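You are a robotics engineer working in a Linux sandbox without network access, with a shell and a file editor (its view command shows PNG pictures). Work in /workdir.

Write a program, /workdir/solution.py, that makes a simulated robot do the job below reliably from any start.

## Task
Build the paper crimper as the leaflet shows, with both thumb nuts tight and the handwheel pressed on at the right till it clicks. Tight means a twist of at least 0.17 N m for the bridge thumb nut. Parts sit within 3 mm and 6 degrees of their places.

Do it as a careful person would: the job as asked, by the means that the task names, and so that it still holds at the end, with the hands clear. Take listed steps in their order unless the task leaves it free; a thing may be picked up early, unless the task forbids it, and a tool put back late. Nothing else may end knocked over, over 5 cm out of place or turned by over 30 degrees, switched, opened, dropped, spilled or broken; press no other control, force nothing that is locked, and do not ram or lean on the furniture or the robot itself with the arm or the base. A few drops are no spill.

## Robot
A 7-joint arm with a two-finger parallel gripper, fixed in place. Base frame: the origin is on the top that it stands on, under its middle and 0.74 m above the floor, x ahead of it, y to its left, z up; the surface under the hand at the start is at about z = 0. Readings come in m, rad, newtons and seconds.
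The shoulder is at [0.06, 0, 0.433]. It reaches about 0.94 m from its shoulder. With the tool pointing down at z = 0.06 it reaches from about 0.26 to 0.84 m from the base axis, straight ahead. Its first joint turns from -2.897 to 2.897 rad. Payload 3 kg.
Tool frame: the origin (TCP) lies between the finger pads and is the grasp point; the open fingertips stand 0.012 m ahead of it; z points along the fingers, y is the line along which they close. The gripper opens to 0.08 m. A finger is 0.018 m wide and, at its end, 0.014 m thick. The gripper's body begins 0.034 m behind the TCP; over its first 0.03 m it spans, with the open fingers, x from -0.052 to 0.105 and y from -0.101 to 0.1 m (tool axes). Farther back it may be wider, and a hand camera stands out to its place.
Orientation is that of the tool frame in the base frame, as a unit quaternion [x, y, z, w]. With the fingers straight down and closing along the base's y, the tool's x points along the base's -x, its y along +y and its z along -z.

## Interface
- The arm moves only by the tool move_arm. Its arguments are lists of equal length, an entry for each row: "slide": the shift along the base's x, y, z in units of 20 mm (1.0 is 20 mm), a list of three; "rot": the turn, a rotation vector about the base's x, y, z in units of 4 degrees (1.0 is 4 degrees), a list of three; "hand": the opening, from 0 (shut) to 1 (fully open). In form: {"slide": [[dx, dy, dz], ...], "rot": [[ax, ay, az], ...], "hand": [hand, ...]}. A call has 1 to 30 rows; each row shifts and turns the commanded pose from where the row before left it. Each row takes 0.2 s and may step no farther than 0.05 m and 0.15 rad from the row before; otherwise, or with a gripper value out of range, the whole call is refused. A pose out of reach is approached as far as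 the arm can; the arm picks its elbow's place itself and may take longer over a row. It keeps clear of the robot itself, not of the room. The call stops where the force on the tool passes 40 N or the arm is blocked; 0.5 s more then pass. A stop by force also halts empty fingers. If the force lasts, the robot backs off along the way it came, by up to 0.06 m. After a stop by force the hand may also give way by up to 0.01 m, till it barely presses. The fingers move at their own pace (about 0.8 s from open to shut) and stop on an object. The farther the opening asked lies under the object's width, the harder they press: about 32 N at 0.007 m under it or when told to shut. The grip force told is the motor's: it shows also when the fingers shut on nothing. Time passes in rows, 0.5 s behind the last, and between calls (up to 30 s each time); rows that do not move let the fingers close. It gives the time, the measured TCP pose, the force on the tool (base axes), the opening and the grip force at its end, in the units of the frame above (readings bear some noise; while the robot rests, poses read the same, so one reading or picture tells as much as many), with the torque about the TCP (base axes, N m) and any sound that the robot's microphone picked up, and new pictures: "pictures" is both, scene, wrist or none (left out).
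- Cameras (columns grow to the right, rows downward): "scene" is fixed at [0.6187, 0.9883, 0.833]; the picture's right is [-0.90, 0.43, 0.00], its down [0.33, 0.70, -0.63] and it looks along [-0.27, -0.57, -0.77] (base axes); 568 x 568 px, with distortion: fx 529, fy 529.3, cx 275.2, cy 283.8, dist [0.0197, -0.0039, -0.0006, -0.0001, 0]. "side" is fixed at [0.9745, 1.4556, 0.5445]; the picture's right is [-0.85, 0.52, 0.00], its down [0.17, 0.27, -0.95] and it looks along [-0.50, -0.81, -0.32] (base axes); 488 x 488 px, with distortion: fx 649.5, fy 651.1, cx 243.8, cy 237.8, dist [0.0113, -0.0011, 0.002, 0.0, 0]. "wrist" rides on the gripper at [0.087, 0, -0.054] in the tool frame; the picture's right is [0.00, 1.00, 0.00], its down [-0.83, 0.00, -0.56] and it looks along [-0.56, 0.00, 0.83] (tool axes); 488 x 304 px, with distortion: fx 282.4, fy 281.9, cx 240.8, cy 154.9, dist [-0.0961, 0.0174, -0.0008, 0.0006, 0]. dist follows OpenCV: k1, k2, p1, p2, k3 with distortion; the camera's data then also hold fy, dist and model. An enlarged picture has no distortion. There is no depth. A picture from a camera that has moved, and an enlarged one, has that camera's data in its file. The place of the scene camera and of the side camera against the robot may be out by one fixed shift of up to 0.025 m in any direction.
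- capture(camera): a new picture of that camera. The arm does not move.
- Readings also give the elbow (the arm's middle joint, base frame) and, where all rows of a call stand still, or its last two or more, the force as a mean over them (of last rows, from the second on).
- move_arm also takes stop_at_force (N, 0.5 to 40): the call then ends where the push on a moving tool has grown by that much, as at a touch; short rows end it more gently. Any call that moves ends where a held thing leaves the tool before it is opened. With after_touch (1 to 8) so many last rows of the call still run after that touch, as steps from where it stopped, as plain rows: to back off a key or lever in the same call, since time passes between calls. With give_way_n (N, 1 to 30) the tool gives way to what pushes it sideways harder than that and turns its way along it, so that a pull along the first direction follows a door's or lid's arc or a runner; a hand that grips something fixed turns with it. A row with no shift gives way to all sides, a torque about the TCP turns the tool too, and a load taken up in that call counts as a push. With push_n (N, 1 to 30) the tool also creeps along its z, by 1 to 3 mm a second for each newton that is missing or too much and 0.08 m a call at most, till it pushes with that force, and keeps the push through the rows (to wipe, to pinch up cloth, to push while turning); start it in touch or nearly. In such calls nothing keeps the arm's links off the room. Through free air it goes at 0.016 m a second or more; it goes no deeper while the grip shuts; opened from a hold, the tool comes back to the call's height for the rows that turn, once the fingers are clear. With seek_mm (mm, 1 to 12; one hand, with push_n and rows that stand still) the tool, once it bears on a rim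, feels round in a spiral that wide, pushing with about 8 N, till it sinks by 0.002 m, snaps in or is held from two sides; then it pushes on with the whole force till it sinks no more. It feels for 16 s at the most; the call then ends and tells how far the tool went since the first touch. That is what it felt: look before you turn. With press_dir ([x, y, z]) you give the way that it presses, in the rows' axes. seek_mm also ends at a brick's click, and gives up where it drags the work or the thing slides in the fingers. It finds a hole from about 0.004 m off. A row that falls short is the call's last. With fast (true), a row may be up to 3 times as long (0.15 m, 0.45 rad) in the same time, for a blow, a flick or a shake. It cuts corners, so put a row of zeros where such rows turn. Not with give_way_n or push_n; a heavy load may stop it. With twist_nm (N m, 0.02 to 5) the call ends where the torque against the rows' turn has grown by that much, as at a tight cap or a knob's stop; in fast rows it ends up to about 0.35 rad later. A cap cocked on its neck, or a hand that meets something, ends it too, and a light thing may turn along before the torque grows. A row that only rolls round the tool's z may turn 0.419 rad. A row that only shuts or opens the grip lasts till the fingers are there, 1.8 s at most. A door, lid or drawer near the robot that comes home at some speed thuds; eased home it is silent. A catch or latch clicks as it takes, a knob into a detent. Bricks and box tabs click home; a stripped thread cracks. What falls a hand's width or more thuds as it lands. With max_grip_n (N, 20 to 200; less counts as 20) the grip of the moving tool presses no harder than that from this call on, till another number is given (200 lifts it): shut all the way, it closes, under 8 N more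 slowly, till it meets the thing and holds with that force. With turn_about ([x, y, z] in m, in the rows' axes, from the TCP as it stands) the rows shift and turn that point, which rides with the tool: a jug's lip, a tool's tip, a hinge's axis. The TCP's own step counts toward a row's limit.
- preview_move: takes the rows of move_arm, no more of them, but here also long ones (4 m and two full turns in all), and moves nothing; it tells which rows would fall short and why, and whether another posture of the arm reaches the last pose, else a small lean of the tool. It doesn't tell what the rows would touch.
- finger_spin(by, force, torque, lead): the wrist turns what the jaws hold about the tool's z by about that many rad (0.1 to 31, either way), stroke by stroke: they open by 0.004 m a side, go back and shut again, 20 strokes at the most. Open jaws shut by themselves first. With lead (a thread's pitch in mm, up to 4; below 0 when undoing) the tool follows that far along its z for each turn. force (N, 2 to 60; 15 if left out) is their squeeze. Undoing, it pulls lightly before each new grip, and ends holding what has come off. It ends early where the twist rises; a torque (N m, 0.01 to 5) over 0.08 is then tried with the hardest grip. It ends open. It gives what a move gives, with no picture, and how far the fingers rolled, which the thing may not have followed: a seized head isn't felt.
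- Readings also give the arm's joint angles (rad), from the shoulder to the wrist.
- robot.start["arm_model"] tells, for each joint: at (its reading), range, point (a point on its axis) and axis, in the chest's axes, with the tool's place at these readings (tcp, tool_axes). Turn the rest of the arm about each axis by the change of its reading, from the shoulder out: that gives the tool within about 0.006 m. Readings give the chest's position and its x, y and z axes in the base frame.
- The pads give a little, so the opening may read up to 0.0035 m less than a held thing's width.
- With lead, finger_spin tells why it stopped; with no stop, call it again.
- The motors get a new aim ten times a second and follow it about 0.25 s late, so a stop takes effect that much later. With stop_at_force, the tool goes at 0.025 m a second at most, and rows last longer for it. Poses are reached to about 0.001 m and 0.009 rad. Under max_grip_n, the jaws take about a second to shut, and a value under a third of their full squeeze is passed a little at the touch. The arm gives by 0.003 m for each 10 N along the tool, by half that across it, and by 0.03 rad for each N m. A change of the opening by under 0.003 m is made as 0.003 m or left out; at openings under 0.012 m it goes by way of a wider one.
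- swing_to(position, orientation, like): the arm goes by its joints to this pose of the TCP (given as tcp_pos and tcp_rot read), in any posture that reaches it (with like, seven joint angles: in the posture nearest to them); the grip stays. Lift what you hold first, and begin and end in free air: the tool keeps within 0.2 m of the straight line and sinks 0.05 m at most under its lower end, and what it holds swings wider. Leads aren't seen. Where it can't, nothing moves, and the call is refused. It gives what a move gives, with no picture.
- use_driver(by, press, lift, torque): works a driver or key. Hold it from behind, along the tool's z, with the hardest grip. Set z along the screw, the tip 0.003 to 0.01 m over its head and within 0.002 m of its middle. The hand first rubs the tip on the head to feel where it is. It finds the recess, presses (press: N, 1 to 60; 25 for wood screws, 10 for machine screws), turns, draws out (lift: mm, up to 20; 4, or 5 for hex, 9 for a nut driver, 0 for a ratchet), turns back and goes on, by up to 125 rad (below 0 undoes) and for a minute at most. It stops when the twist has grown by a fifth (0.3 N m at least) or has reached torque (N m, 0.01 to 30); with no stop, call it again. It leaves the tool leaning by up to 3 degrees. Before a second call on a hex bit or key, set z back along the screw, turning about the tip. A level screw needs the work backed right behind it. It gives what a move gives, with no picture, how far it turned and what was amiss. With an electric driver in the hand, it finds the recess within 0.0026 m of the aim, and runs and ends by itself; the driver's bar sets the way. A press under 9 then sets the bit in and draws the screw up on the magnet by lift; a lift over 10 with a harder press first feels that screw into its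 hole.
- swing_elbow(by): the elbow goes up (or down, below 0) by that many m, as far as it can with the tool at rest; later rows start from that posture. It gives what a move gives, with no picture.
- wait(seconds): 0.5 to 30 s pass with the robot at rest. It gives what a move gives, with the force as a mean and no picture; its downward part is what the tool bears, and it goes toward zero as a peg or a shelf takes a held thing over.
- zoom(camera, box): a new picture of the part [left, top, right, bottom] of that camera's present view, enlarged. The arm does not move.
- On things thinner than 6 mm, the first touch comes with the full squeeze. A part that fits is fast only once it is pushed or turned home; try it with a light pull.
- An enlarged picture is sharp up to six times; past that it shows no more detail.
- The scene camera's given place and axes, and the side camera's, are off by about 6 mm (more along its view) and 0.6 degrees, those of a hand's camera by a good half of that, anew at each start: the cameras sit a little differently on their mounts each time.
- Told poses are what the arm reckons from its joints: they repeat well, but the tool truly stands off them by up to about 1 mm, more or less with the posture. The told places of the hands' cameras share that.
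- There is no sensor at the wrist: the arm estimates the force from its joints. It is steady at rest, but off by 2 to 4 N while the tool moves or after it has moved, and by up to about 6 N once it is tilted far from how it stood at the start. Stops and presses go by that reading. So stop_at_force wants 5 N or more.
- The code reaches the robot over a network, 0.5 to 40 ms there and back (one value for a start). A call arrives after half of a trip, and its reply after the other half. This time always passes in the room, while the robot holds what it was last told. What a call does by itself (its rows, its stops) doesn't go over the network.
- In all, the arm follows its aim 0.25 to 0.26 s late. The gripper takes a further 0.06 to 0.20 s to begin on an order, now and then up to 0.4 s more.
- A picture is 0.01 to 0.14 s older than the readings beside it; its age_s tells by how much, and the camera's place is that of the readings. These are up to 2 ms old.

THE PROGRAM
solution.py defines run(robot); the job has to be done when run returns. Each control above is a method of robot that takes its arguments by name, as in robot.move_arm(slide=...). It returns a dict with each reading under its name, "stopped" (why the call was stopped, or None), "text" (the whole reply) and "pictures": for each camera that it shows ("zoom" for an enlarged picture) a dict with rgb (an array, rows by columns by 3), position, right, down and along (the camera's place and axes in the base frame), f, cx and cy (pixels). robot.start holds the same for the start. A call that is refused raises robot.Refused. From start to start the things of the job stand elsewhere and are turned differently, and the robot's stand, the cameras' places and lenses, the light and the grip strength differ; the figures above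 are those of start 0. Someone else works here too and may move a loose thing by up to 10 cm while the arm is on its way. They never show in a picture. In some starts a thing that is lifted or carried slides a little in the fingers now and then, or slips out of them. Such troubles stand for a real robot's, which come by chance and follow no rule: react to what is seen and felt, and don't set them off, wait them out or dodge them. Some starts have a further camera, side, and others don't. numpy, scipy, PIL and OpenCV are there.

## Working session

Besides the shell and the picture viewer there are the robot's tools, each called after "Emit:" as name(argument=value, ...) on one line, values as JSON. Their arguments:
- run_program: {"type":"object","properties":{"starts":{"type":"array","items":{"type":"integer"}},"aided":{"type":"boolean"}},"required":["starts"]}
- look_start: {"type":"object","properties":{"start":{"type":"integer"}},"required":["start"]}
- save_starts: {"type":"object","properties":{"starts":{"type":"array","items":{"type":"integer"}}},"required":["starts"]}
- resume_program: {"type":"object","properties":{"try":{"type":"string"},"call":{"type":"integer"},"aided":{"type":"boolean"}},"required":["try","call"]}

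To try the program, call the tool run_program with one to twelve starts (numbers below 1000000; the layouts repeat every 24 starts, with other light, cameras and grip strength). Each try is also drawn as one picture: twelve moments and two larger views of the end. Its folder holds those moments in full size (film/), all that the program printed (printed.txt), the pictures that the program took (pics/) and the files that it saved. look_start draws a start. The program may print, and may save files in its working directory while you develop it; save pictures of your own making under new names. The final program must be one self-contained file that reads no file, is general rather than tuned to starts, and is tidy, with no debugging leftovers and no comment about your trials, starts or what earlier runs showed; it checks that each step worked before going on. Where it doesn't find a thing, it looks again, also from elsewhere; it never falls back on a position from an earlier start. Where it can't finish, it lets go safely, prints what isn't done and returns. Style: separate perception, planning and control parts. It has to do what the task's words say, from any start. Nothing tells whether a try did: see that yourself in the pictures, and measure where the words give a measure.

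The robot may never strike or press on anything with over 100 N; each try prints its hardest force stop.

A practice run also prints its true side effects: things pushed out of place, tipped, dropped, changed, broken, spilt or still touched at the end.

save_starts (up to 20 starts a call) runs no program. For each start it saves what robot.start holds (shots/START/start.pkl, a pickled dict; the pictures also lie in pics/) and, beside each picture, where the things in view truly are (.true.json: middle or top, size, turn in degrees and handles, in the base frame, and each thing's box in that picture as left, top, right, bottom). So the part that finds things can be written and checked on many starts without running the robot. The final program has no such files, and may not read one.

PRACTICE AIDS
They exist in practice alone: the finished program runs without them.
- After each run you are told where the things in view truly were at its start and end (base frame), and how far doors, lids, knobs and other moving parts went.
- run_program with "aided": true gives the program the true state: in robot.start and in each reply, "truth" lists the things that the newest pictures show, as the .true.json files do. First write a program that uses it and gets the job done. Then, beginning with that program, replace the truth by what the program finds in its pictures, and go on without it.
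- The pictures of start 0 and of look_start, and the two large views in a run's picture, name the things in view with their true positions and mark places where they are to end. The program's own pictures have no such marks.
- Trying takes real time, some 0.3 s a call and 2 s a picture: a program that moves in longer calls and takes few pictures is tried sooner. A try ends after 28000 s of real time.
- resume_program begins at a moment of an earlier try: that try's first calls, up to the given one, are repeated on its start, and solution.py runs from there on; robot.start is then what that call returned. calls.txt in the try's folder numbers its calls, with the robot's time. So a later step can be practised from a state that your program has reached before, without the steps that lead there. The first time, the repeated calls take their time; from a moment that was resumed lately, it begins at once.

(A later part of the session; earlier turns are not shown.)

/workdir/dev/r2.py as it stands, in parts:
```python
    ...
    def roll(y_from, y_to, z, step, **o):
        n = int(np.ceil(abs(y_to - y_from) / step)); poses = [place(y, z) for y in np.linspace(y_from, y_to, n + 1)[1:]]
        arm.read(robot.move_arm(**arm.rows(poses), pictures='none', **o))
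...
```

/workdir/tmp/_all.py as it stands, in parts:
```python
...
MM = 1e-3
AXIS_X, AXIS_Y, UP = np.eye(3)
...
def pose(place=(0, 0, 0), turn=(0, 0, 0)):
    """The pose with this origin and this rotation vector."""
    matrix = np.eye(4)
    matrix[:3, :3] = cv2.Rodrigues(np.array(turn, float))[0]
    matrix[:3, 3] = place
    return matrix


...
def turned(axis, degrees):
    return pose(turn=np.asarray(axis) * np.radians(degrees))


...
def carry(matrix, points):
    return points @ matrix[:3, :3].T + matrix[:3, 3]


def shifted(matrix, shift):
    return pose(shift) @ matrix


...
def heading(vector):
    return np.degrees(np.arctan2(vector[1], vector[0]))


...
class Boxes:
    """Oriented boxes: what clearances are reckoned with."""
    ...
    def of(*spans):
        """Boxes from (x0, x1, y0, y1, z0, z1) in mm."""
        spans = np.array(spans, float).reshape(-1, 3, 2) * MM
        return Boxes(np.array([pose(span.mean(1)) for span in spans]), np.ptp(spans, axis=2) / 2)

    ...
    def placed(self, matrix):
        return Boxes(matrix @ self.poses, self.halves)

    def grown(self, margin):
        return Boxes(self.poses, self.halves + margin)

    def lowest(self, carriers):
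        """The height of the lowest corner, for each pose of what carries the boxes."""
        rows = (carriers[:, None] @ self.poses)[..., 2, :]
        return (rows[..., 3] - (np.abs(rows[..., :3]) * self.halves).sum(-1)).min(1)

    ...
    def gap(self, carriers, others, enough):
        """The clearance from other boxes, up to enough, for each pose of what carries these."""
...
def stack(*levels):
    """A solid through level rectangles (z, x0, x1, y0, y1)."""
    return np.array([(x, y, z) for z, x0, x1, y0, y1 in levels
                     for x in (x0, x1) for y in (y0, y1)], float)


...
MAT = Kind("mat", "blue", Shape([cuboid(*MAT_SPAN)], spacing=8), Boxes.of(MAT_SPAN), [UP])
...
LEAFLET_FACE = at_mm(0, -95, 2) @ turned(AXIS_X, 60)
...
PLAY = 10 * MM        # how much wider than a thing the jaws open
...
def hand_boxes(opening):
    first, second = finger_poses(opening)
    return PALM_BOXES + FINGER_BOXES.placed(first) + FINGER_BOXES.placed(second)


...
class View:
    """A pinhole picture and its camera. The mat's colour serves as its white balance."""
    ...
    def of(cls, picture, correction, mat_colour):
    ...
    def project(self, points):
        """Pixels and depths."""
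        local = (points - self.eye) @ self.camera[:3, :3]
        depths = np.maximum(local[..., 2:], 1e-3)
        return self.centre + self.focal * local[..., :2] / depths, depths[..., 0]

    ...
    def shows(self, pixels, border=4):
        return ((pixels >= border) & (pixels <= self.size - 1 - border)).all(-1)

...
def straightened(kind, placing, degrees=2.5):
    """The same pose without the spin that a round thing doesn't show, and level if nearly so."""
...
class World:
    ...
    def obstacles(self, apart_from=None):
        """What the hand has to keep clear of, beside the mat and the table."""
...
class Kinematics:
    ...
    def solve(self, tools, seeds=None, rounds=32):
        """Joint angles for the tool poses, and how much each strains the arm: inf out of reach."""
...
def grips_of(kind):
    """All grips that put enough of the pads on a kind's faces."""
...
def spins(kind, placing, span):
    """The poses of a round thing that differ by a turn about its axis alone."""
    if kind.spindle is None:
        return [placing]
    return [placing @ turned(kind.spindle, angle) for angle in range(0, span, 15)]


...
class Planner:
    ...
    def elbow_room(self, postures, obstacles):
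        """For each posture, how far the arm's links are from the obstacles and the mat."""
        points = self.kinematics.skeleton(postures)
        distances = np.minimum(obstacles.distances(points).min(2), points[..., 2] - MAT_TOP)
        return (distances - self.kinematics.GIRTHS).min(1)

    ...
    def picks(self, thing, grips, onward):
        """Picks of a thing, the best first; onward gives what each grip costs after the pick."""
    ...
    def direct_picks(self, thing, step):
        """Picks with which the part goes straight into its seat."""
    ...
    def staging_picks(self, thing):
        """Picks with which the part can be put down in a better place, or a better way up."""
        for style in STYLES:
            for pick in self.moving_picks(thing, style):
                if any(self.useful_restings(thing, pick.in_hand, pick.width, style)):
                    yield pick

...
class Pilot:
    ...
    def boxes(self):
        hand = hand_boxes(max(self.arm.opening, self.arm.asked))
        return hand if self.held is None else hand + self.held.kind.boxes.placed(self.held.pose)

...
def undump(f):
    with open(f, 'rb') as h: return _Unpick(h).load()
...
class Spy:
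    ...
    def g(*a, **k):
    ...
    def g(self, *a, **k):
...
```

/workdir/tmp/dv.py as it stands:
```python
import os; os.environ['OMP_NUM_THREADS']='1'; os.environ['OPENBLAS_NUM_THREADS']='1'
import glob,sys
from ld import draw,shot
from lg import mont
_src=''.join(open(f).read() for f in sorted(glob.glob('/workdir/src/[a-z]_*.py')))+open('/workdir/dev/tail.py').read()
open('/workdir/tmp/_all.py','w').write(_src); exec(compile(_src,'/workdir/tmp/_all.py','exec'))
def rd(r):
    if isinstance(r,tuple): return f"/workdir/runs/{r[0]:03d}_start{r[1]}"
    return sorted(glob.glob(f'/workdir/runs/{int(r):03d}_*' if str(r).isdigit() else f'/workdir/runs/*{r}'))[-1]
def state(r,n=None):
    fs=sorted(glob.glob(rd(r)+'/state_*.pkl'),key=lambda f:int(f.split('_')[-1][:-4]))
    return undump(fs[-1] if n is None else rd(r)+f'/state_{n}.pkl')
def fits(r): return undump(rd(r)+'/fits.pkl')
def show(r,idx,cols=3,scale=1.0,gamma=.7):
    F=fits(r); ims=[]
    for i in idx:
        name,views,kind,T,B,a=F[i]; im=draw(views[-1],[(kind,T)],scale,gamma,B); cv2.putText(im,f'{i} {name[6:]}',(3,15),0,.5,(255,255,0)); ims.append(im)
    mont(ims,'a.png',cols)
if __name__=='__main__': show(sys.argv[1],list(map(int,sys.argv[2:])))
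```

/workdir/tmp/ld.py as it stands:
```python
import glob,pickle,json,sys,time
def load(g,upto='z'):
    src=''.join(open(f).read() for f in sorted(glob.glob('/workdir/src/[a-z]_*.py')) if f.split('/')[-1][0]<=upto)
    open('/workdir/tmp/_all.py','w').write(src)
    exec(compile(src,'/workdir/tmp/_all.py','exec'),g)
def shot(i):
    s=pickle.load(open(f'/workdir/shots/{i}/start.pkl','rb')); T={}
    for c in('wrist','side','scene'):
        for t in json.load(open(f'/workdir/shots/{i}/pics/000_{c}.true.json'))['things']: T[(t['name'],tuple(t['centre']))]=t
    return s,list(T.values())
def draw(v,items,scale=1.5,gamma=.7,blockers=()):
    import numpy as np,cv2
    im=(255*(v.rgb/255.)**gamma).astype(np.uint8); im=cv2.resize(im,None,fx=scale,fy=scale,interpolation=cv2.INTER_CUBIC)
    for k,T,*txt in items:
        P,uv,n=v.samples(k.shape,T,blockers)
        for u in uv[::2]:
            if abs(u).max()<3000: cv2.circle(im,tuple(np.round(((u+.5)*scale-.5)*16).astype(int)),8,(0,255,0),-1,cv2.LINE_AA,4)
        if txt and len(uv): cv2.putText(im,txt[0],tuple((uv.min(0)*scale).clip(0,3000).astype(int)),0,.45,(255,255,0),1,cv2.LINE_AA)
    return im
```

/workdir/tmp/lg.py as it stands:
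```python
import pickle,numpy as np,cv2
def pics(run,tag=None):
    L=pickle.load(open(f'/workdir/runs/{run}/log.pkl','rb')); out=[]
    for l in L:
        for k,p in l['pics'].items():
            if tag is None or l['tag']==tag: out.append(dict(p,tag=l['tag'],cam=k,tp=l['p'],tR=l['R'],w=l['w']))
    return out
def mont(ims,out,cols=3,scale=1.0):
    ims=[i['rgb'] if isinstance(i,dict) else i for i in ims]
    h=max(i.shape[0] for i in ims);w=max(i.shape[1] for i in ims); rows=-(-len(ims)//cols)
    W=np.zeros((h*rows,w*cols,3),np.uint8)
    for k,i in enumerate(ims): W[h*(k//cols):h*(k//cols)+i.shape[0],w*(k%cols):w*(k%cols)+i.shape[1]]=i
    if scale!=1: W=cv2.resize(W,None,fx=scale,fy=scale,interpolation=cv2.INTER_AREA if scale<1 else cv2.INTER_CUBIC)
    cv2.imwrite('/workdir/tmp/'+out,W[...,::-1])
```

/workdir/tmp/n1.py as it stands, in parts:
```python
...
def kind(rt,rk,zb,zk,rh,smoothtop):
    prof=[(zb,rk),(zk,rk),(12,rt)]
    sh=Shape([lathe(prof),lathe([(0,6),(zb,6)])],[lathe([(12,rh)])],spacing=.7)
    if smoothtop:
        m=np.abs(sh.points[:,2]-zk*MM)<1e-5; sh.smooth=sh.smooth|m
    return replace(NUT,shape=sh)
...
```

View /workdir/tmp/a.png

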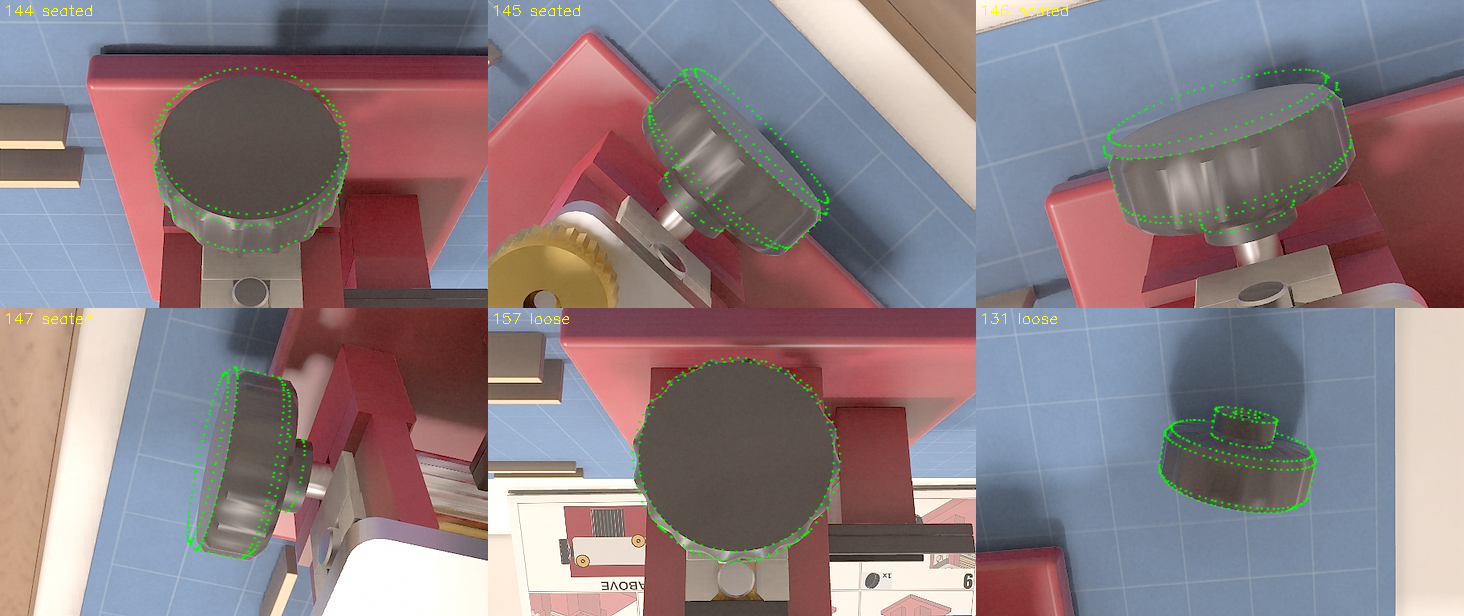

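```bash
cd /workdir; ./dt 41 18 200 | sed -n '/#494 t1110 do/,/#567/p' | grep -v "loose" | head -30; echo; ./dt 41 14 200 | sed -n '/===== 9/,$p' | grep -v "loose" | head -24; echo; ./dt 41 17 200 | sed -n '/===== 5/,$p' | head -30; echo; ./dt 41 21 200 | sed -n '/===== 5/,$p' | head -12; ./dt 41 22 200 | grep -B8 -A3 "didn't get round"
```

```text
#494 t1110 do ===== 10 handwheel
#494 t1110 survey 
  #504 ID18 handwheel q0.73 up[0.  0.1 1. ] hd-45 
#508 t1126 take handwheel p-40 r0 w50 [0. 3.] c1.6
  #515 move_arm {} z0.18 f[1.1, -1.8, -2.3] w0.0485  None heard: pop
  #518 [187] frame frame q0.16 (s0.23 c0.48 v0.91 e154) d1.0 0.1 -0.0 -0.1 0.0 -1.2
#518 t1140 confirm_frame 
  #523 [188] frame frame q0.32 (s0.41 c0.52 v0.90 e284) d0.2 -0.7 0.2 -0.0 0.1 -0.5
  #524 [189] held handwheel q0.59 (s0.55 c0.87 v0.69 e72) d2.6 0.3 3.7 0.2 -15.1 0.0
  #526 [190] held handwheel q0.61 (s0.52 c0.93 v0.67 e62) d0.1 0.2 0.2 0.1 -0.1 0.0
  #527 [191] frame frame q0.32 (s0.41 c0.53 v0.17 e51) d-3.0 5.3 -0.2 -0.0 -0.0 0.1
#528 t1174 enter 
  #539 [192] held handwheel q0.61 (s0.52 c0.92 v0.67 e59) d0.2 0.1 0.4 -0.0 -0.0 0.1
  #540 [193] frame frame q0.32 (s0.40 c0.55 v0.18 e51) d-4.3 3.8 -0.2 0.0 -0.1 0.3
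  #542 [194] held handwheel q0.64 (s0.56 c0.93 v0.68 e70) d0.1 0.0 0.1 0.0 0.0 -0.0
  #543 [195] frame frame q0.32 (s0.40 c0.53 v0.16 e50) d-2.7 4.6 -0.3 -0.1 -0.0 0.1
#544 t1193 enter 
#557 t1210 put_down 
  #558 [196] held handwheel q0.61 (s0.58 c0.96 v0.68 e66) d0.0 -0.1 -0.0 0.0 0.0 0.0
  #560 REFUSED swing_to it found no way there; nothing moved
  #561 REFUSED swing_to it found no way there; nothing moved
  #564 [197] held handwheel q0.61 (s0.54 c0.90 v0.68 e70) d-0.2 -0.8 -0.3 -0.0 -0.0 -0.1
Setback: the handwheel jams.
#567 t1231 do ===== 10 handwheel

#371 t889 do ===== 9 feed plate
  #373 ID16 feed plate q0.78 up[0.1 0.  1. ] hd114 
Setback: the feed plate can't be gripped.
#377 t898 do ===== 9 feed plate
#377 t898 survey 
  #389 ID17 feed plate q0.07 up[ 0. -0.  1.] hd135 
  #391 ID18 feed plate q0.06 up[0. 0. 1.] hd135 
  #395 ID19 feed plate q0.03 up[ 0. -0.  1.] hd76 
  #397 ID20 feed plate q0.03 up[ 0. -0.  1.] hd76 
  #404 ID21 feed plate q0.03 up[-0.  0.  1.] hd98 
  #408 ID22 feed plate q0.03 up[-0.  0.  1.] hd99 
  #414 ID23 feed plate q0.03 up[ 0. -0.  1.] hd45 
  #416 ID24 feed plate q0.02 up[-0.  0.  1.] hd67 
  #421 ID25 feed plate q0.02 up[-0.  0. -1.] hd105 
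  #423 ID26 feed plate q0.02 up[-0.  0. -1.] hd103 
  #427 ID27 feed plate q0.02 up[0. 0. 1.] hd75 
  #429 ID28 feed plate q0.01 up[0. 0. 1.] hd75 
  #433 ID29 feed plate q0.05 up[-0.  0. -1.] hd135 
  #437 ID30 feed plate q0.04 up[-0. -0. -1.] hd135 
  #441 ID31 feed plate q0.01 up[ 0. -0.  1.] hd86 
  #443 ID32 feed plate q0.01 up[-0.  0.  1.] hd87 
  #448 ID33 feed plate q0.04 up[ 0. -0.  1.] hd135 
  #452 ID34 feed plate q0.04 up[-0.  0.  1.] hd136 
  #458 ID35 feed plate q0.02 up[-0.  0.  1.] hd96 

#225 t356 do ===== 5 black pressure block
  #229 [86] loose block q0.67 (s0.63 c1.00 v1.00 e45) d-5.0 4.1 -3.8 -0.2 1.6 14.2 at [154.6 310.9  10.6] up[ 0.2 -0.2  1. ]
  #229 [87] loose block q0.49 (s0.41 c0.97 v1.00 e31) d-0.3 0.1 -1.4 0.5 1.3 -1.4 at [154. 304.  11.] up[0.1 0.1 1. ]
  #229 [88] loose block q0.65 (s0.62 c0.98 v1.00 e30) d0.0 0.1 -0.1 0.8 -0.4 -0.2 at [158.7 308.1  13.5] up[ 1.  -0.1 -0. ]
  #229 [89] loose block q0.59 (s0.55 c1.00 v1.00 e44) d0.1 6.2 -2.0 27.3 -3.0 0.7 at [154.7 308.9  17.2] up[0.2 0.8 0.6]
  #229 ID10 black pressure block q0.92 up[-0.3 -0.2  0.9] hd145 
Setback: the black pressure block can't be gripped.
#229 t361 do ===== 5 black pressure block
#229 t361 survey 
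  #242 [90] loose block q0.04 (s0.22 c0.00 v1.00 e23) d4.8 -6.2 0.6 1.3 -2.4 -31.9 at [465.8 561.8  14. ] up[ 0. -0.  1.]
  #242 ID11 black pressure block q0.04 up[ 0. -0.  1.] hd1 
  #246 [91] loose block q0.04 (s0.19 c0.00 v1.00 e19) d2.5 0.5 0.6 2.3 -1.4 28.2 at [463.6 568.5  14. ] up[-0.  0.  1.]
  #246 ID12 black pressure block q0.04 up[-0.  0.  1.] hd61 
  #252 [92] loose block q0.13 (s0.66 c0.00 v1.00 e25) d3.6 -1.8 6.9 -2.4 -25.9 1.2 at [452.2 516.8  20. ] up[ 0.9 -0.4 -0.1]
  #252 [93] loose block q0.18 (s0.27 c0.42 v1.00 e41) d7.0 -6.4 4.0 -14.0 -3.4 3.8 at [475.8 503.6  18.2] up[-0.2  0.2  1. ]
  #252 [94] loose block q0.18 (s0.34 c0.31 v1.00 e37) d6.2 -6.4 6.0 1.3 28.9 1.6 at [474.1 505.3  17.9] up[ 0.8 -0.1 -0.6]
  #252 [95] loose block q0.18 (s0.32 c0.34 v1.00 e21) d6.9 -1.1 -0.7 0.6 -24.3 0.4 at [472.  509.7  22. ] up[ 0.3  0.9 -0. ]
  #252 ID13 black pressure block q0.18 up[-0.2  0.2  1. ] hd158 
  #256 [96] loose block q0.11 (s0.56 c0.00 v1.00 e33) d6.6 -4.0 4.3 9.4 -6.6 1.7 at [455.2 514.6  17.4] up[ 0.9 -0.1 -0.3]
  #256 ID14 black pressure block q0.11 up[ 0.9 -0.1 -0.3] hd-107 
  #262 [97] loose block q0.03 (s0.14 c0.00 v1.00 e15) d0.8 -0.9 6.1 -2.6 -5.2 -2.4 at [283.3 609.9  19.9] up[ 0.9  0.4 -0.2]
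  #262 ID15 black pressure block q0.03 up[ 0.9  0.4 -0.2] hd-86 
  #266 [98] loose block q0.10 (s0.48 c0.00 v1.00 e27) d-6.2 -3.7 5.1 -6.5 5.1 -36.2 at [276.2 607.1  18.9] up[ 0.9  0.4 -0. ]
  #266 ID16 black pressure block q0.10 up[ 0.9  0.4 -0. ] hd-98 
  #272 [99] loose block q0.10 (s0.48 c0.01 v1.00 e34) d-0.2 -1.7 4.0 -5.8 -0.1 24.7 at [428.5 481.6  19.5] up[ 0.9 -0.3  0.2]
  #272 ID17 black pressure block q0.10 up[ 0.9 -0.3  0.2] hd-117 
  #276 [100] loose block q0.11 (s0.56 c0.00 v1.00 e39) d-1.0 8.5 5.0 2.3 1.0 26.2 at [427.7 491.8  20.5] up[ 0.9 -0.5  0.1]
  #276 ID18 black pressure block q0.11 up[ 0.9 -0.5  0.1] hd-105 
  #282 [101] loose block q0.05 (s0.27 c0.00 v1.00 e34) d6.8 5.5 1.9 -9.1 -3.4 22.3 at [459.2 638.6  14. ] up[ 1. -0. -0.]
  #282 ID19 black pressure block q0.05 up[ 1. -0. -0.] hd-178 

#158 t252 do ===== 5 black pressure block
  #162 [65] loose block q0.60 (s0.59 c1.00 v1.00 e40) d-1.2 3.0 -7.4 -1.5 -3.2 -1.2 at [186.8 -74.    8. ] up[-0. -0.  1.]
  #162 [66] loose block q0.90 (s0.88 c1.00 v1.00 e59) d0.1 0.6 -1.8 -8.1 6.6 -0.7 at [198.5 -79.5   8. ] up[-0. -0.  1.]
  #162 [67] loose block q0.92 (s0.91 c0.99 v1.00 e44) d0.1 0.1 -0.9 0.5 -0.1 -0.0 at [198.5 -79.5   8. ] up[1. 0. 0.]
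  #162 [68] loose block q0.64 (s0.60 c1.00 v1.00 e62) d6.3 -4.5 -1.4 2.8 22.8 -1.5 at [189.3 -82.   25.3] up[ 0.4  0.9 -0.1]
  #162 ID5 black pressure block q0.90 up[-0. -0.  1.] hd155 
Setback: the black pressure block can't be gripped.
#162 t257 do ===== 5 black pressure block
#162 t257 survey 
  #174 [69] loose block q0.62 (s0.59 c1.00 v1.00 e42) d-1.3 2.5 -6.0 -1.7 -1.0 -0.4 at [186.8 -74.5   9.3] up[0. 0. 1.]
  #174 [70] loose block q0.86 (s0.84 c1.00 v1.00 e58) d-0.1 -0.0 -0.8 0.1 1.3 -0.3 at [198.4 -79.7   8. ] up[-0. -0.  1.]
  #174 [71] loose block q0.86 (s0.83 c0.98 v1.00 e46) d0.1 0.2 -0.8 1.6 -1.0 0.1 at [198.4 -79.7   8. ] up[ 1.  0. -0.]
#160 t247 do ===== 5 black pressure block
  #164 [64] loose block q0.78 (s0.75 c0.76 v1.00 e82) d-0.2 -3.5 0.8 1.9 -0.5 0.4 at [211.  726.9  14. ] up[-0. -0.  1.]
  #164 [65] loose block q0.78 (s0.75 c0.76 v1.00 e82) d0.1 0.2 1.1 0.2 -1.8 0.4 at [211.  726.9  14. ] up[-0. -0.  1.]
  #164 [66] loose block q0.62 (s0.59 c0.72 v1.00 e60) d-0.2 -1.2 -2.0 7.6 -4.2 0.1 at [211.2 726.9  14. ] up[1. 0. 0.]
  #164 [67] loose block q0.45 (s0.39 c0.73 v1.00 e40) d-2.6 -2.3 1.4 -5.0 31.7 -3.2 at [209.2 727.6  23.1] up[-0.2  0.8 -0.6]
  #164 ID5 black pressure block q0.78 up[-0. -0.  1.] hd88 
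  #168 [68] loose block q0.86 (s0.81 c0.89 v1.00 e125) d-0.2 -0.0 -0.1 0.1 0.0 -0.3 at [210.8 726.8  13.9] up[0. 0. 1.]
#168 t260 take black pressure block p0 r0 w16 [ 0. 14.] c1.3
Setback: the jaws didn't get round the black pressure block.
#175 t270 do ===== 5 black pressure block
#175 t270 survey 
  #188 [69] loose block q0.81 (s0.72 c1.00 v1.00 e79) d-0.3 -3.0 0.4 2.0 -0.2 -0.0 at [209.7 660.8  14. ] up[-0. -0.  1.]
```

```bash
cd /workdir/tmp; cat > hard.py <<'E'
from dv import *
def case(start, n, idn, run=41):
    b,_,a = state((run,start),n); ids=undump(rd((run,start))+'/ids.pkl'); args,T,_=ids[idn]
    W=b.world; step=a[0]; th=min([t for t in W.loose if t.kind is step.kind], key=lambda t:np.linalg.norm(t.pose[:3,3]-T[:3,3]))
    th.pose=T; th.doubt=0
    return b,W,b.planner,step,th
CASES={12:(12,101,3),14:(14,371,16),17:(17,225,10),21:(21,158,5)}
def desc2(T): return f"yaw{heading(T[:3,1]):.0f} p{np.degrees(np.arcsin(T[2,0])):.0f} r{np.degrees(np.arcsin(T[2,1])):.0f} at{np.round(T[:3,3]*1e3)}"
if __name__=='__main__':
  for k in map(int,sys.argv[1:]):
    b,W,P,step,th=case(*CASES[k])
    print('==',k,th.kind.name,np.round(th.middle*1e3),np.round(th.pose[2,:3],2),'leaflet',None if W.leaflet is None else (np.round(W.leaflet[:3,3]*1e3),round(heading(W.leaflet[:3,0]))))
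    print('direct',[desc2(p.tool) for p in P.direct_picks(th,step)][:6])
    print('any',[desc2(p.tool) for p in itertools.islice(P.picks(th,grips_of(th.kind),lambda g:0),8)])
    print('staging',[desc2(p.tool) for p in itertools.islice(P.staging_picks(th),4)])
E
python hard.py 12 14 17 21; cd ..; ./dt 41 14 250 | sed -n '/===== 9/,$p' | head -12; sed -n 372,380p runs/041_start14/calls.txt
```

```text
== 12 gold top roller [197. 172.  24.] [0. 0. 1.] leaflet (array([ -8., 460.,   0.]), 98)
direct []
any []
staging []
== 14 feed plate [536. 488.  11.] [0.06 0.   1.  ] leaflet (array([284., 301.,   0.]), 45)
direct ['yaw114 p20 r4 at[543. 490.  21.]', 'yaw-66 p-20 r-4 at[538. 488.  21.]']
any ['yaw-66 p-20 r-4 at[538. 488.  21.]', 'yaw114 p20 r4 at[543. 490.  21.]']
staging ['yaw-66 p-20 r-4 at[537. 488.  19.]', 'yaw114 p20 r4 at[537. 488.  19.]', 'yaw-66 p-20 r-4 at[537. 488.  19.]', 'yaw114 p20 r4 at[539. 488.  26.]']
== 17 black pressure block [157. 310.  10.] [-0.29 -0.18  0.94] leaflet (array([ -5., 473.,   0.]), 91)
direct []
any []
staging []
== 21 black pressure block [199. -79.   8.] [-0. -0.  1.] leaflet (array([467.,  49.,  -0.]), 1)
direct []
any []
staging []
#371 t889 do ===== 9 feed plate
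  #373 [138] loose plate q0.78 (s0.72 c0.79 v1.00 e299) d3.5 6.9 -7.7 2.4 1.4 0.1 at [536.4 488.   10.7] up[0.1 0.  1. ]
  #373 [139] loose plate q0.70 (s0.61 c0.79 v1.00 e263) d0.4 -0.6 -2.0 -3.8 -4.7 0.1 at [536.4 487.4  12.5] up[0. 0. 1.]
  #373 [140] loose plate q0.59 (s0.49 c0.76 v1.00 e192) d0.5 0.8 -3.3 -8.7 7.6 0.9 at [536.8 488.   14.5] up[-0.1  0.3  0.9]
  #373 [141] loose plate q0.75 (s0.69 c0.82 v1.00 e131) d0.0 0.1 -0.4 0.0 0.5 -0.1 at [533.6 489.3  17. ] up[-0.  0. -1.]
  #373 ID16 feed plate q0.78 up[0.1 0.  1. ] hd114 
  #377 [142] loose plate q0.78 (s0.71 c0.81 v1.00 e563) d-0.0 -0.5 1.7 -3.0 -1.5 -0.1 at [536.4 487.6  12.4] up[0. 0. 1.]
Setback: the feed plate can't be gripped.
#377 t898 do ===== 9 feed plate
#377 t898 survey 
  #389 [143] loose plate q0.07 (s0.31 c0.01 v1.00 e112) d-7.2 -1.3 0.6 -7.9 -1.9 -0.0 at [550.4 297.6  18.5] up[ 0. -0.  1.]
  #389 ID17 feed plate q0.07 up[ 0. -0.  1.] hd135 
372 892.3 s swing_to
373 892.3 s zoom
374 896.7 s swing_to
375 897.6 s move_arm
376 897.6 s preview_move
377 897.6 s zoom
378 900.7 s move_arm
379 903.3 s swing_to
380 903.3 s capture
```

```bash
cd /workdir/tmp; cat > why.py <<'E'
from hard import *
def why(W,P,th,level=True,top=14):
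    kind=th.kind; g=grips_of(kind); placings=spins(kind,straightened(kind,th.pose),180); ob=W.obstacles(th)
    tools=(np.array(placings)[:,None]@g.tools); lean,roll=1+tools[...,2,2],tools[...,2,1]**2
    rows=[]
    mat = MAT.boxes.grown(np.array([3, 3, 0]) * MM).placed(W.mat)
    for r in range(len(placings)):
      for f in np.unique(g.families):
        idx=np.flatnonzero(g.families==f)
        if lean[r,idx[0]]>1.0 or roll[r,idx[0]]>.6: continue
        hand=hand_boxes(g.widths[idx[0]]+PLAY); T=tools[r,idx]
        above=np.minimum(hand.lowest(T),hand.gap(T,mat,4*MM)); ok=above>1.5*MM
        if not ok.any(): continue
        T=T[ok]; gaps=hand.gap(T,ob,0.02); k=gaps.argmax(); 
        worst=int(np.argmin([hand.gap(T[k:k+1],Boxes(ob.poses[i:i+1],ob.halves[i:i+1]),0.02)[0] for i in range(len(ob.poses))]))
        q,s=P.kinematics.solve(T[k:k+1]); room=P.elbow_room(q,ob)[0]
        rows.append((min(gaps[k],room),f"{desc2(T[k])} w{g.widths[idx[0]]*1e3:.0f} gap {gaps[k]*1e3:.1f} (box {worst}) strain {s[0]:.1f} room {room*1e3:.0f} q{np.round(q[0],2)}"))
    for _,l in sorted(rows,key=lambda r:-r[0])[:top]: print('  ',l)
if __name__=='__main__':
  for k in map(int,sys.argv[1:]):
    b,W,P,step,th=case(*CASES[k]); print('==',k)
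    if k==14: th.pose=shifted(straightened(th.kind,th.pose,10),UP*0.0017)
    why(W,P,th)
E
python why.py 14 12 17 21
```

```text
== 14
   yaw-66 p-30 r-0 at[521. 481.  30.] w56 gap 20.0 (box 0) strain 0.3 room 12 q[ 0.72  1.39  0.08  0.81  0.08  1.44 -2.84]
   yaw114 p30 r0 at[532. 486.  31.] w56 gap 19.3 (box 5) strain inf room 10 q[0.72 1.55 0.09 0.51 0.07 1.58 0.31]
   yaw-66 p-20 r-0 at[519. 480.  27.] w56 gap 20.0 (box 0) strain 0.0 room 8 q[ 0.73  1.19  0.07  1.19  0.06  1.08 -2.83]
   yaw114 p10 r0 at[557. 497.  33.] w56 gap 11.4 (box 8) strain 0.0 room 5 q[0.75 1.2  0.04 1.18 0.03 0.93 0.33]
   yaw114 p20 r0 at[555. 496.  17.] w56 gap 20.0 (box 0) strain 0.4 room 1 q[0.73 1.42 0.06 0.78 0.06 1.27 0.31]
   yaw114 p40 r0 at[522. 482.  33.] w56 gap -12.4 (box 5) strain inf room 40 q[ 0.49  1.66  0.8   0.51 -0.69  1.76  0.47]
   yaw-66 p-40 r-0 at[522. 482.  33.] w56 gap -12.4 (box 5) strain inf room 40 q[ 0.49  1.66  0.8   0.51 -0.69  1.76 -2.67]
   yaw24 p60 r-0 at[547. 464.  29.] w60 gap -18.9 (box 8) strain 2.2 room 59 q[-0.08  1.42  0.8   1.53  0.4   0.6   0.98]
   yaw24 p50 r-0 at[550. 457.  22.] w60 gap -18.9 (box 8) strain 1.4 room 71 q[-0.01  1.34  0.72  1.57  0.33  0.5   1.11]
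   yaw-156 p-20 r0 at[531. 499.  30.] w60 gap -21.9 (box 8) strain 0.1 room -18 q[ 0.5   1.1   0.31  1.57  0.16  0.43 -1.49]
   yaw24 p20 r-0 at[531. 499.  30.] w60 gap -21.9 (box 8) strain 0.1 room -18 q[0.5  1.1  0.31 1.56 0.16 0.43 1.65]
   yaw24 p40 r-0 at[549. 459.  27.] w60 gap -22.4 (box 8) strain 0.7 room 68 q[0.1  1.23 0.62 1.61 0.28 0.44 1.26]
   yaw-156 p-30 r0 at[529. 504.  30.] w60 gap -23.3 (box 8) strain 0.2 room 5 q[ 0.34  1.16  0.48  1.57  0.22  0.4  -1.66]
   yaw24 p30 r-0 at[529. 504.  30.] w60 gap -23.3 (box 8) strain 0.2 room 6 q[0.34 1.16 0.48 1.57 0.22 0.4  1.49]
== 12
   yaw179 p40 r0 at[197. 204.  32.] w28 gap -4.7 (box 0) strain 0.1 room 47 q[ 1.42  0.66 -0.23  2.6  -0.17  0.56 -0.19]
   yaw179 p38 r15 at[199. 204.  31.] w28 gap -4.7 (box 0) strain 0.0 room 84 q[ 1.18  0.66 -0.1   2.54 -0.09  0.67 -0.48]
   yaw179 p48 r15 at[199. 197.  32.] w28 gap -4.9 (box 0) strain 0.0 room 77 q[ 1.24  0.73 -0.12  2.45 -0.13  0.86 -0.43]
   yaw179 p50 r0 at[197. 197.  32.] w28 gap -6.7 (box 8) strain 0.0 room 46 q[ 1.41  0.72 -0.2   2.5  -0.19  0.77 -0.16]
   yaw179 p60 r0 at[197. 196.  32.] w28 gap -11.9 (box 8) strain 0.0 room 40 q[ 1.41  0.8  -0.18  2.38 -0.2   0.99 -0.14]
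   yaw179 p38 r-15 at[195. 191.  31.] w28 gap -14.9 (box 8) strain 0.2 room 10 q[ 1.7   0.71 -0.38  2.66 -0.22  0.47  0.1 ]
   yaw-1 p-30 r-0 at[197. 197.  27.] w28 gap -14.9 (box 0) strain 0.8 room 39 q[ 1.43  0.65 -0.26  2.72 -0.1   0.28 -3.41]
   yaw179 p30 r0 at[197. 197.  27.] w28 gap -14.9 (box 0) strain 0.3 room 38 q[ 1.43  0.65 -0.26  2.72 -0.09  0.28 -0.28]
   yaw-1 p-29 r15 at[195. 199.  31.] w28 gap -15.0 (box 8) strain 0.4 room 5 q[ 1.8   0.71 -0.44  2.75 -0.12  0.23 -3.11]
   yaw179 p29 r-15 at[195. 199.  31.] w28 gap -15.0 (box 8) strain 0.4 room 4 q[ 1.8   0.71 -0.44  2.75 -0.12  0.22  0.02]
   yaw-1 p-29 r-15 at[200. 200.  32.] w28 gap -16.1 (box 0) strain 1.6 room 93 q[ 0.96  0.61  0.01  2.65 -0.21  0.46 -3.58]
   yaw179 p29 r15 at[200. 200.  32.] w28 gap -16.1 (box 0) strain 0.1 room 86 q[ 1.09  0.61 -0.07  2.66 -0.05  0.45 -0.56]
   yaw179 p48 r-15 at[195. 182.  32.] w28 gap -17.4 (box 8) strain 0.1 room 14 q[ 1.61  0.74 -0.3   2.56 -0.25  0.71  0.13]
   yaw179 p-0 r0 at[197. 192.  31.] w28 gap -19.3 (box 0) strain inf room -16 q[ 0.95  0.73 -0.    2.94 -0.   -0.51 -0.6 ]
== 17
   yaw59 p51 r11 at[165. 301.  25.] w28 gap -7.5 (box 0) strain 1.3 room 55 q[-0.33  1.22  0.72  2.65  0.17  0.06  0.49]
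   yaw-121 p7 r-11 at[142. 317.  21.] w28 gap -10.8 (box 8) strain 1.7 room -11 q[ 1.74  0.8  -0.23  2.75  0.09 -0.49 -1.08]
   yaw145 p37 r-17 at[160. 323.  25.] w16 gap -11.6 (box 8) strain 0.0 room 63 q[ 1.3   0.75 -0.02  2.25 -0.01  0.87  0.43]
   yaw145 p28 r-17 at[161. 323.  24.] w16 gap -15.0 (box 8) strain 0.0 room 47 q[ 1.38  0.7  -0.07  2.37 -0.05  0.65  0.48]
   yaw-35 p-28 r17 at[161. 323.  24.] w16 gap -15.0 (box 8) strain 0.0 room 47 q[ 1.38  0.7  -0.07  2.37 -0.05  0.65 -2.66]
   yaw145 p46 r-17 at[159. 321.  26.] w16 gap -15.1 (box 19) strain 0.0 room 50 q[1.24 0.83 0.01 2.12 0.02 1.08 0.4 ]
   yaw145 p18 r-17 at[162. 325.  24.] w16 gap -18.0 (box 8) strain 0.0 room 31 q[ 1.5   0.67 -0.15  2.48 -0.09  0.42  0.53]
   yaw-35 p-18 r17 at[162. 325.  24.] w16 gap -18.0 (box 8) strain 0.0 room 31 q[ 1.5   0.67 -0.15  2.48 -0.09  0.42 -2.61]
   yaw59 p42 r11 at[166. 301.  23.] w28 gap -18.5 (box 0) strain 1.0 room 39 q[-0.21  1.17  0.64  2.71 -0.15 -0.16  0.84]
   yaw59 p-7 r11 at[158. 306.  26.] w28 gap -19.1 (box 0) strain inf room 0 q[ 1.67  0.79 -0.23  2.77  0.08 -0.51  2.01]
   yaw-121 p-3 r-11 at[156. 307.  26.] w28 gap -19.6 (box 0) strain inf room 4 q[ 1.15  0.72  0.14  2.79  0.19 -0.51 -1.52]
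   yaw59 p3 r11 at[156. 307.  26.] w28 gap -19.6 (box 0) strain inf room 3 q[ 1.13  0.72  0.16  2.79  0.22 -0.51  1.59]
   yaw145 p9 r-17 at[164. 326.  22.] w16 gap -21.4 (box 8) strain 0.0 room 12 q[ 1.68  0.69 -0.28  2.57 -0.07  0.19  0.57]
   yaw-35 p-9 r17 at[164. 326.  22.] w16 gap -21.4 (box 8) strain 0.0 room 12 q[ 1.68  0.69 -0.28  2.57 -0.07  0.19 -2.57]
== 21
   yaw-115 p10 r-0 at[210. -85.  23.] w28 gap -23.2 (box 8) strain inf room -5 q[-0.73  0.74  0.19  2.97  0.23 -0.51 -3.48]
   yaw155 p-0 r-0 at[205. -66.  14.] w16 gap -26.0 (box 1) strain inf room -16 q[-0.52  0.81  0.11  2.97  0.17 -0.51 -1.71]
   yaw-25 p0 r0 at[205. -66.  14.] w16 gap -26.0 (box 1) strain inf room -16 q[-0.52  0.81  0.11  2.97  0.17 -0.51  1.43]
   yaw65 p20 r0 at[194. -77.  23.] w28 gap -28.0 (box 8) strain 1.6 room -16 q[-0.43  0.71 -0.11  2.97 -0.22 -0.19  0.12]
   yaw-115 p-20 r-0 at[189. -75.  24.] w28 gap -28.0 (box 8) strain 1.7 room -20 q[-0.39  0.72 -0.19  2.97 -0.43 -0.21 -2.86]
   yaw155 p10 r-0 at[199. -78.  15.] w16 gap -28.4 (box 0) strain inf room -21 q[ 0.02  0.86 -0.16  2.97  0.1  -0.51 -1.29]
   yaw-25 p-10 r0 at[199. -78.  15.] w16 gap -28.4 (box 0) strain inf room -22 q[ 0.11  0.87 -0.26  2.97 -0.07 -0.51  2.01]
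   yaw-115 p-30 r-0 at[190. -76.  22.] w28 gap -28.6 (box 8) strain 1.0 room 22 q[-0.45  0.67 -0.03  2.9  -0.    0.1  -3.18]
   yaw65 p30 r0 at[190. -76.  22.] w28 gap -28.6 (box 8) strain 1.0 room 22 q[-0.45  0.67 -0.03  2.9  -0.    0.1  -0.04]
   yaw-115 p0 r-0 at[189. -75.  22.] w28 gap -14.8 (box 0) strain inf room -29 q[-0.52  0.82 -0.01  2.97 -0.01 -0.51 -3.21]
   yaw155 p20 r-0 at[193. -91.  16.] w16 gap -30.5 (box 0) strain inf room -30 q[ 0.42  0.98 -0.33  2.97  0.01 -0.51 -0.94]
   yaw155 p-20 r-0 at[190. -97.  16.] w16 gap -30.5 (box 0) strain inf room -28 q[-1.67  0.99  0.51  2.97  0.43 -0.51 -2.79]
   yaw-25 p20 r0 at[190. -97.  16.] w16 gap -30.5 (box 0) strain inf room -28 q[-1.67  0.99  0.51  2.97  0.43 -0.51  0.35]
   yaw65 p40 r0 at[188. -75.  18.] w28 gap -31.2 (box 8) strain 0.5 room 34 q[-0.45  0.7  -0.03  2.79 -0.01  0.35 -0.03]
```

```bash
cd /workdir/tmp; cat ld.py | head -50; ls ../runs/041_start14/pics | wc -l; ls ../runs/041_start14/pics | head -8; cat ../runs/041_start14/pics/$(ls ../runs/041_start14/pics | grep json | head -1); ls ../shots; python - <<'E'
import json
for t in json.load(open('/workdir/shots/0/pics/000_scene.true.json')) if False else []: pass
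import glob
f=glob.glob('/workdir/shots/0/pics/*scene.true.json')[0]
d=json.load(open(f)); d=d if isinstance(d,list) else d.get('things',d)
print([t for t in d if 'leaflet' in t['name']])
E
```

```text
import glob,pickle,json,sys,time
def load(g,upto='z'):
    src=''.join(open(f).read() for f in sorted(glob.glob('/workdir/src/[a-z]_*.py')) if f.split('/')[-1][0]<=upto)
    open('/workdir/tmp/_all.py','w').write(src)
    exec(compile(src,'/workdir/tmp/_all.py','exec'),g)
def shot(i):
    s=pickle.load(open(f'/workdir/shots/{i}/start.pkl','rb')); T={}
    for c in('wrist','side','scene'):
        for t in json.load(open(f'/workdir/shots/{i}/pics/000_{c}.true.json'))['things']: T[(t['name'],tuple(t['centre']))]=t
    return s,list(T.values())
def draw(v,items,scale=1.5,gamma=.7,blockers=()):
    import numpy as np,cv2
    im=(255*(v.rgb/255.)**gamma).astype(np.uint8); im=cv2.resize(im,None,fx=scale,fy=scale,interpolation=cv2.INTER_CUBIC)
    for k,T,*txt in items:
        P,uv,n=v.samples(k.shape,T,blockers)
        for u in uv[::2]:
            if abs(u).max()<3000: cv2.circle(im,tuple(np.round(((u+.5)*scale-.5)*16).astype(int)),8,(0,255,0),-1,cv2.LINE_AA,4)
        if txt and len(uv): cv2.putText(im,txt[0],tuple((uv.min(0)*scale).clip(0,3000).astype(int)),0,.45,(255,255,0),1,cv2.LINE_AA)
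    return im
1372
000_scene.json
000_scene.png
000_side.json
000_side.png
000_wrist.json
000_wrist.png
001_scene.json
001_scene.png
{"position": [0.3397, -0.4247, 0.9394], "right": [0.891, -0.454, 0.0], "down": [-0.3778, -0.7416, -0.5544], "along": [0.2517, 0.494, -0.8323], "f": 610.2, "cx": 275.2, "cy": 283.8, "fy": 610.6, "dist": [0.0197, -0.0039, -0.0006, -0.0001, 0], "model": "radial", "age_s": 0.02}0
1
10
11
2
3
4
5
6
7
8
9
[]
```

Emit:
save_starts(starts=[12,13,14,15,16,17,18,19,20,21,22,23])

```text
shots/12: start.pkl, pics/000_scene.true.json, pics/000_wrist.true.json, pics/000_side.true.json
shots/13: start.pkl, pics/000_scene.true.json, pics/000_wrist.true.json, pics/000_side.true.json
shots/14: start.pkl, pics/000_scene.true.json, pics/000_wrist.true.json, pics/000_side.true.json
shots/15: start.pkl, pics/000_scene.true.json, pics/000_wrist.true.json, pics/000_side.true.json
shots/16: start.pkl, pics/000_scene.true.json, pics/000_wrist.true.json, pics/000_side.true.json
shots/17: start.pkl, pics/000_scene.true.json, pics/000_wrist.true.json, pics/000_side.true.json
shots/18: start.pkl, pics/000_scene.true.json, pics/000_wrist.true.json, pics/000_side.true.json
shots/19: start.pkl, pics/000_scene.true.json, pics/000_wrist.true.json, pics/000_side.true.json
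shots/20: start.pkl, pics/000_scene.true.json, pics/000_wrist.true.json, pics/000_side.true.json
shots/21: start.pkl, pics/000_scene.true.json, pics/000_wrist.true.json, pics/000_side.true.json
shots/22: start.pkl, pics/000_scene.true.json, pics/000_wrist.true.json, pics/000_side.true.json
shots/23: start.pkl, pics/000_scene.true.json, pics/000_wrist.true.json, pics/000_side.true.json
```

```bash
cd /workdir/tmp; cat > lf.py <<'E'
from dv import *
import json
for i in range(24):
    s,T=shot(i); print(i,[(t['centre'],t.get('size'),t['yaw']) for t in T if 'leaflet' in t['name']])
b,_,a=state((41,14),371); E=b.scout.eyes
L=pose((0.285,0.296,0))@turned(UP,46)
face=L@LEAFLET_FACE
gx,gy=np.meshgrid(np.arange(-230,230,.5),np.arange(330,-20,-.5))
P=carry(face,np.stack([gx,gy,0*gx],-1)*MM)
res=[]
for f in sorted(glob.glob(rd((41,14))+'/pics/*_wrist.json')):
    d=json.load(open(f)); d['rgb']=np.zeros((304,488,3),np.uint8); d2=dict(d,dist=None); v=View.of(d2,E.corrections['wrist'],None)
    px,dep=v.project(P[::20,::20]); res.append(((v.shows(px)&(dep>0.05)).mean()*float((v.eye-face[:3,3])@face[:3,2]>0.1),f))
res.sort(reverse=True); print(res[:5])
ims=[]
for sc,f in [res[0],(0,rd((41,14))+'/pics/000_scene.json')]:
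    d=json.load(open(f)); d['rgb']=cv2.imread(f[:-4]+'png'); v=View.of(d,E.corrections['wrist' if 'wrist' in f else 'scene'],None)
    px=v.project(P)[0].astype(np.float32); ims.append(cv2.remap(v.rgb,px,None,cv2.INTER_CUBIC))
cv2.imwrite('a.png',np.hstack(ims))
E
python lf.py
```

```text
0 []
1 []
2 [([0.469, 0.065, 0.133], [0.42, 0.193, 0.265], -2.0)]
3 [([0.441, 0.042, 0.133], [0.42, 0.193, 0.265], 8.0)]
4 [([-0.02, 0.49, 0.133], [0.42, 0.193, 0.265], 105.0)]
5 []
6 [([0.312, 0.365, 0.133], [0.42, 0.193, 0.265], 53.0)]
7 []
8 [([0.325, 0.406, 0.133], [0.42, 0.193, 0.265], 41.0)]
9 [([-0.035, -0.367, 0.133], [0.42, 0.193, 0.265], 94.0)]
10 [([-0.019, 0.455, 0.133], [0.42, 0.193, 0.265], 100.0)]
11 []
12 []
13 []
14 [([0.285, 0.296, 0.133], [0.42, 0.193, 0.265], 46.0)]
15 [([0.308, 0.405, 0.133], [0.42, 0.193, 0.265], 50.0)]
16 [([0.494, 0.065, 0.133], [0.42, 0.193, 0.265], -8.0)]
17 [([0.006, 0.477, 0.133], [0.42, 0.193, 0.265], 91.0)]
18 [([0.344, 0.383, 0.133], [0.42, 0.193, 0.265], 48.0)]
19 [([-0.021, 0.434, 0.133], [0.42, 0.193, 0.265], 87.0)]
20 []
21 []
22 []
23 [([0.546, 0.052, 0.133], [0.42, 0.193, 0.265], 8.0)]
[(np.float64(0.6590062111801243), '/workdir/runs/041_start14/pics/502_wrist.json'), (np.float64(0.6577639751552795), '/workdir/runs/041_start14/pics/967_wrist.json'), (np.float64(0.43975155279503103), '/workdir/runs/041_start14/pics/1652_wrist.json'), (np.float64(0.43850931677018634), '/workdir/runs/041_start14/pics/1188_wrist.json'), (np.float64(0.4142857142857143), '/workdir/runs/041_start14/pics/1018_wrist.json')]
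```

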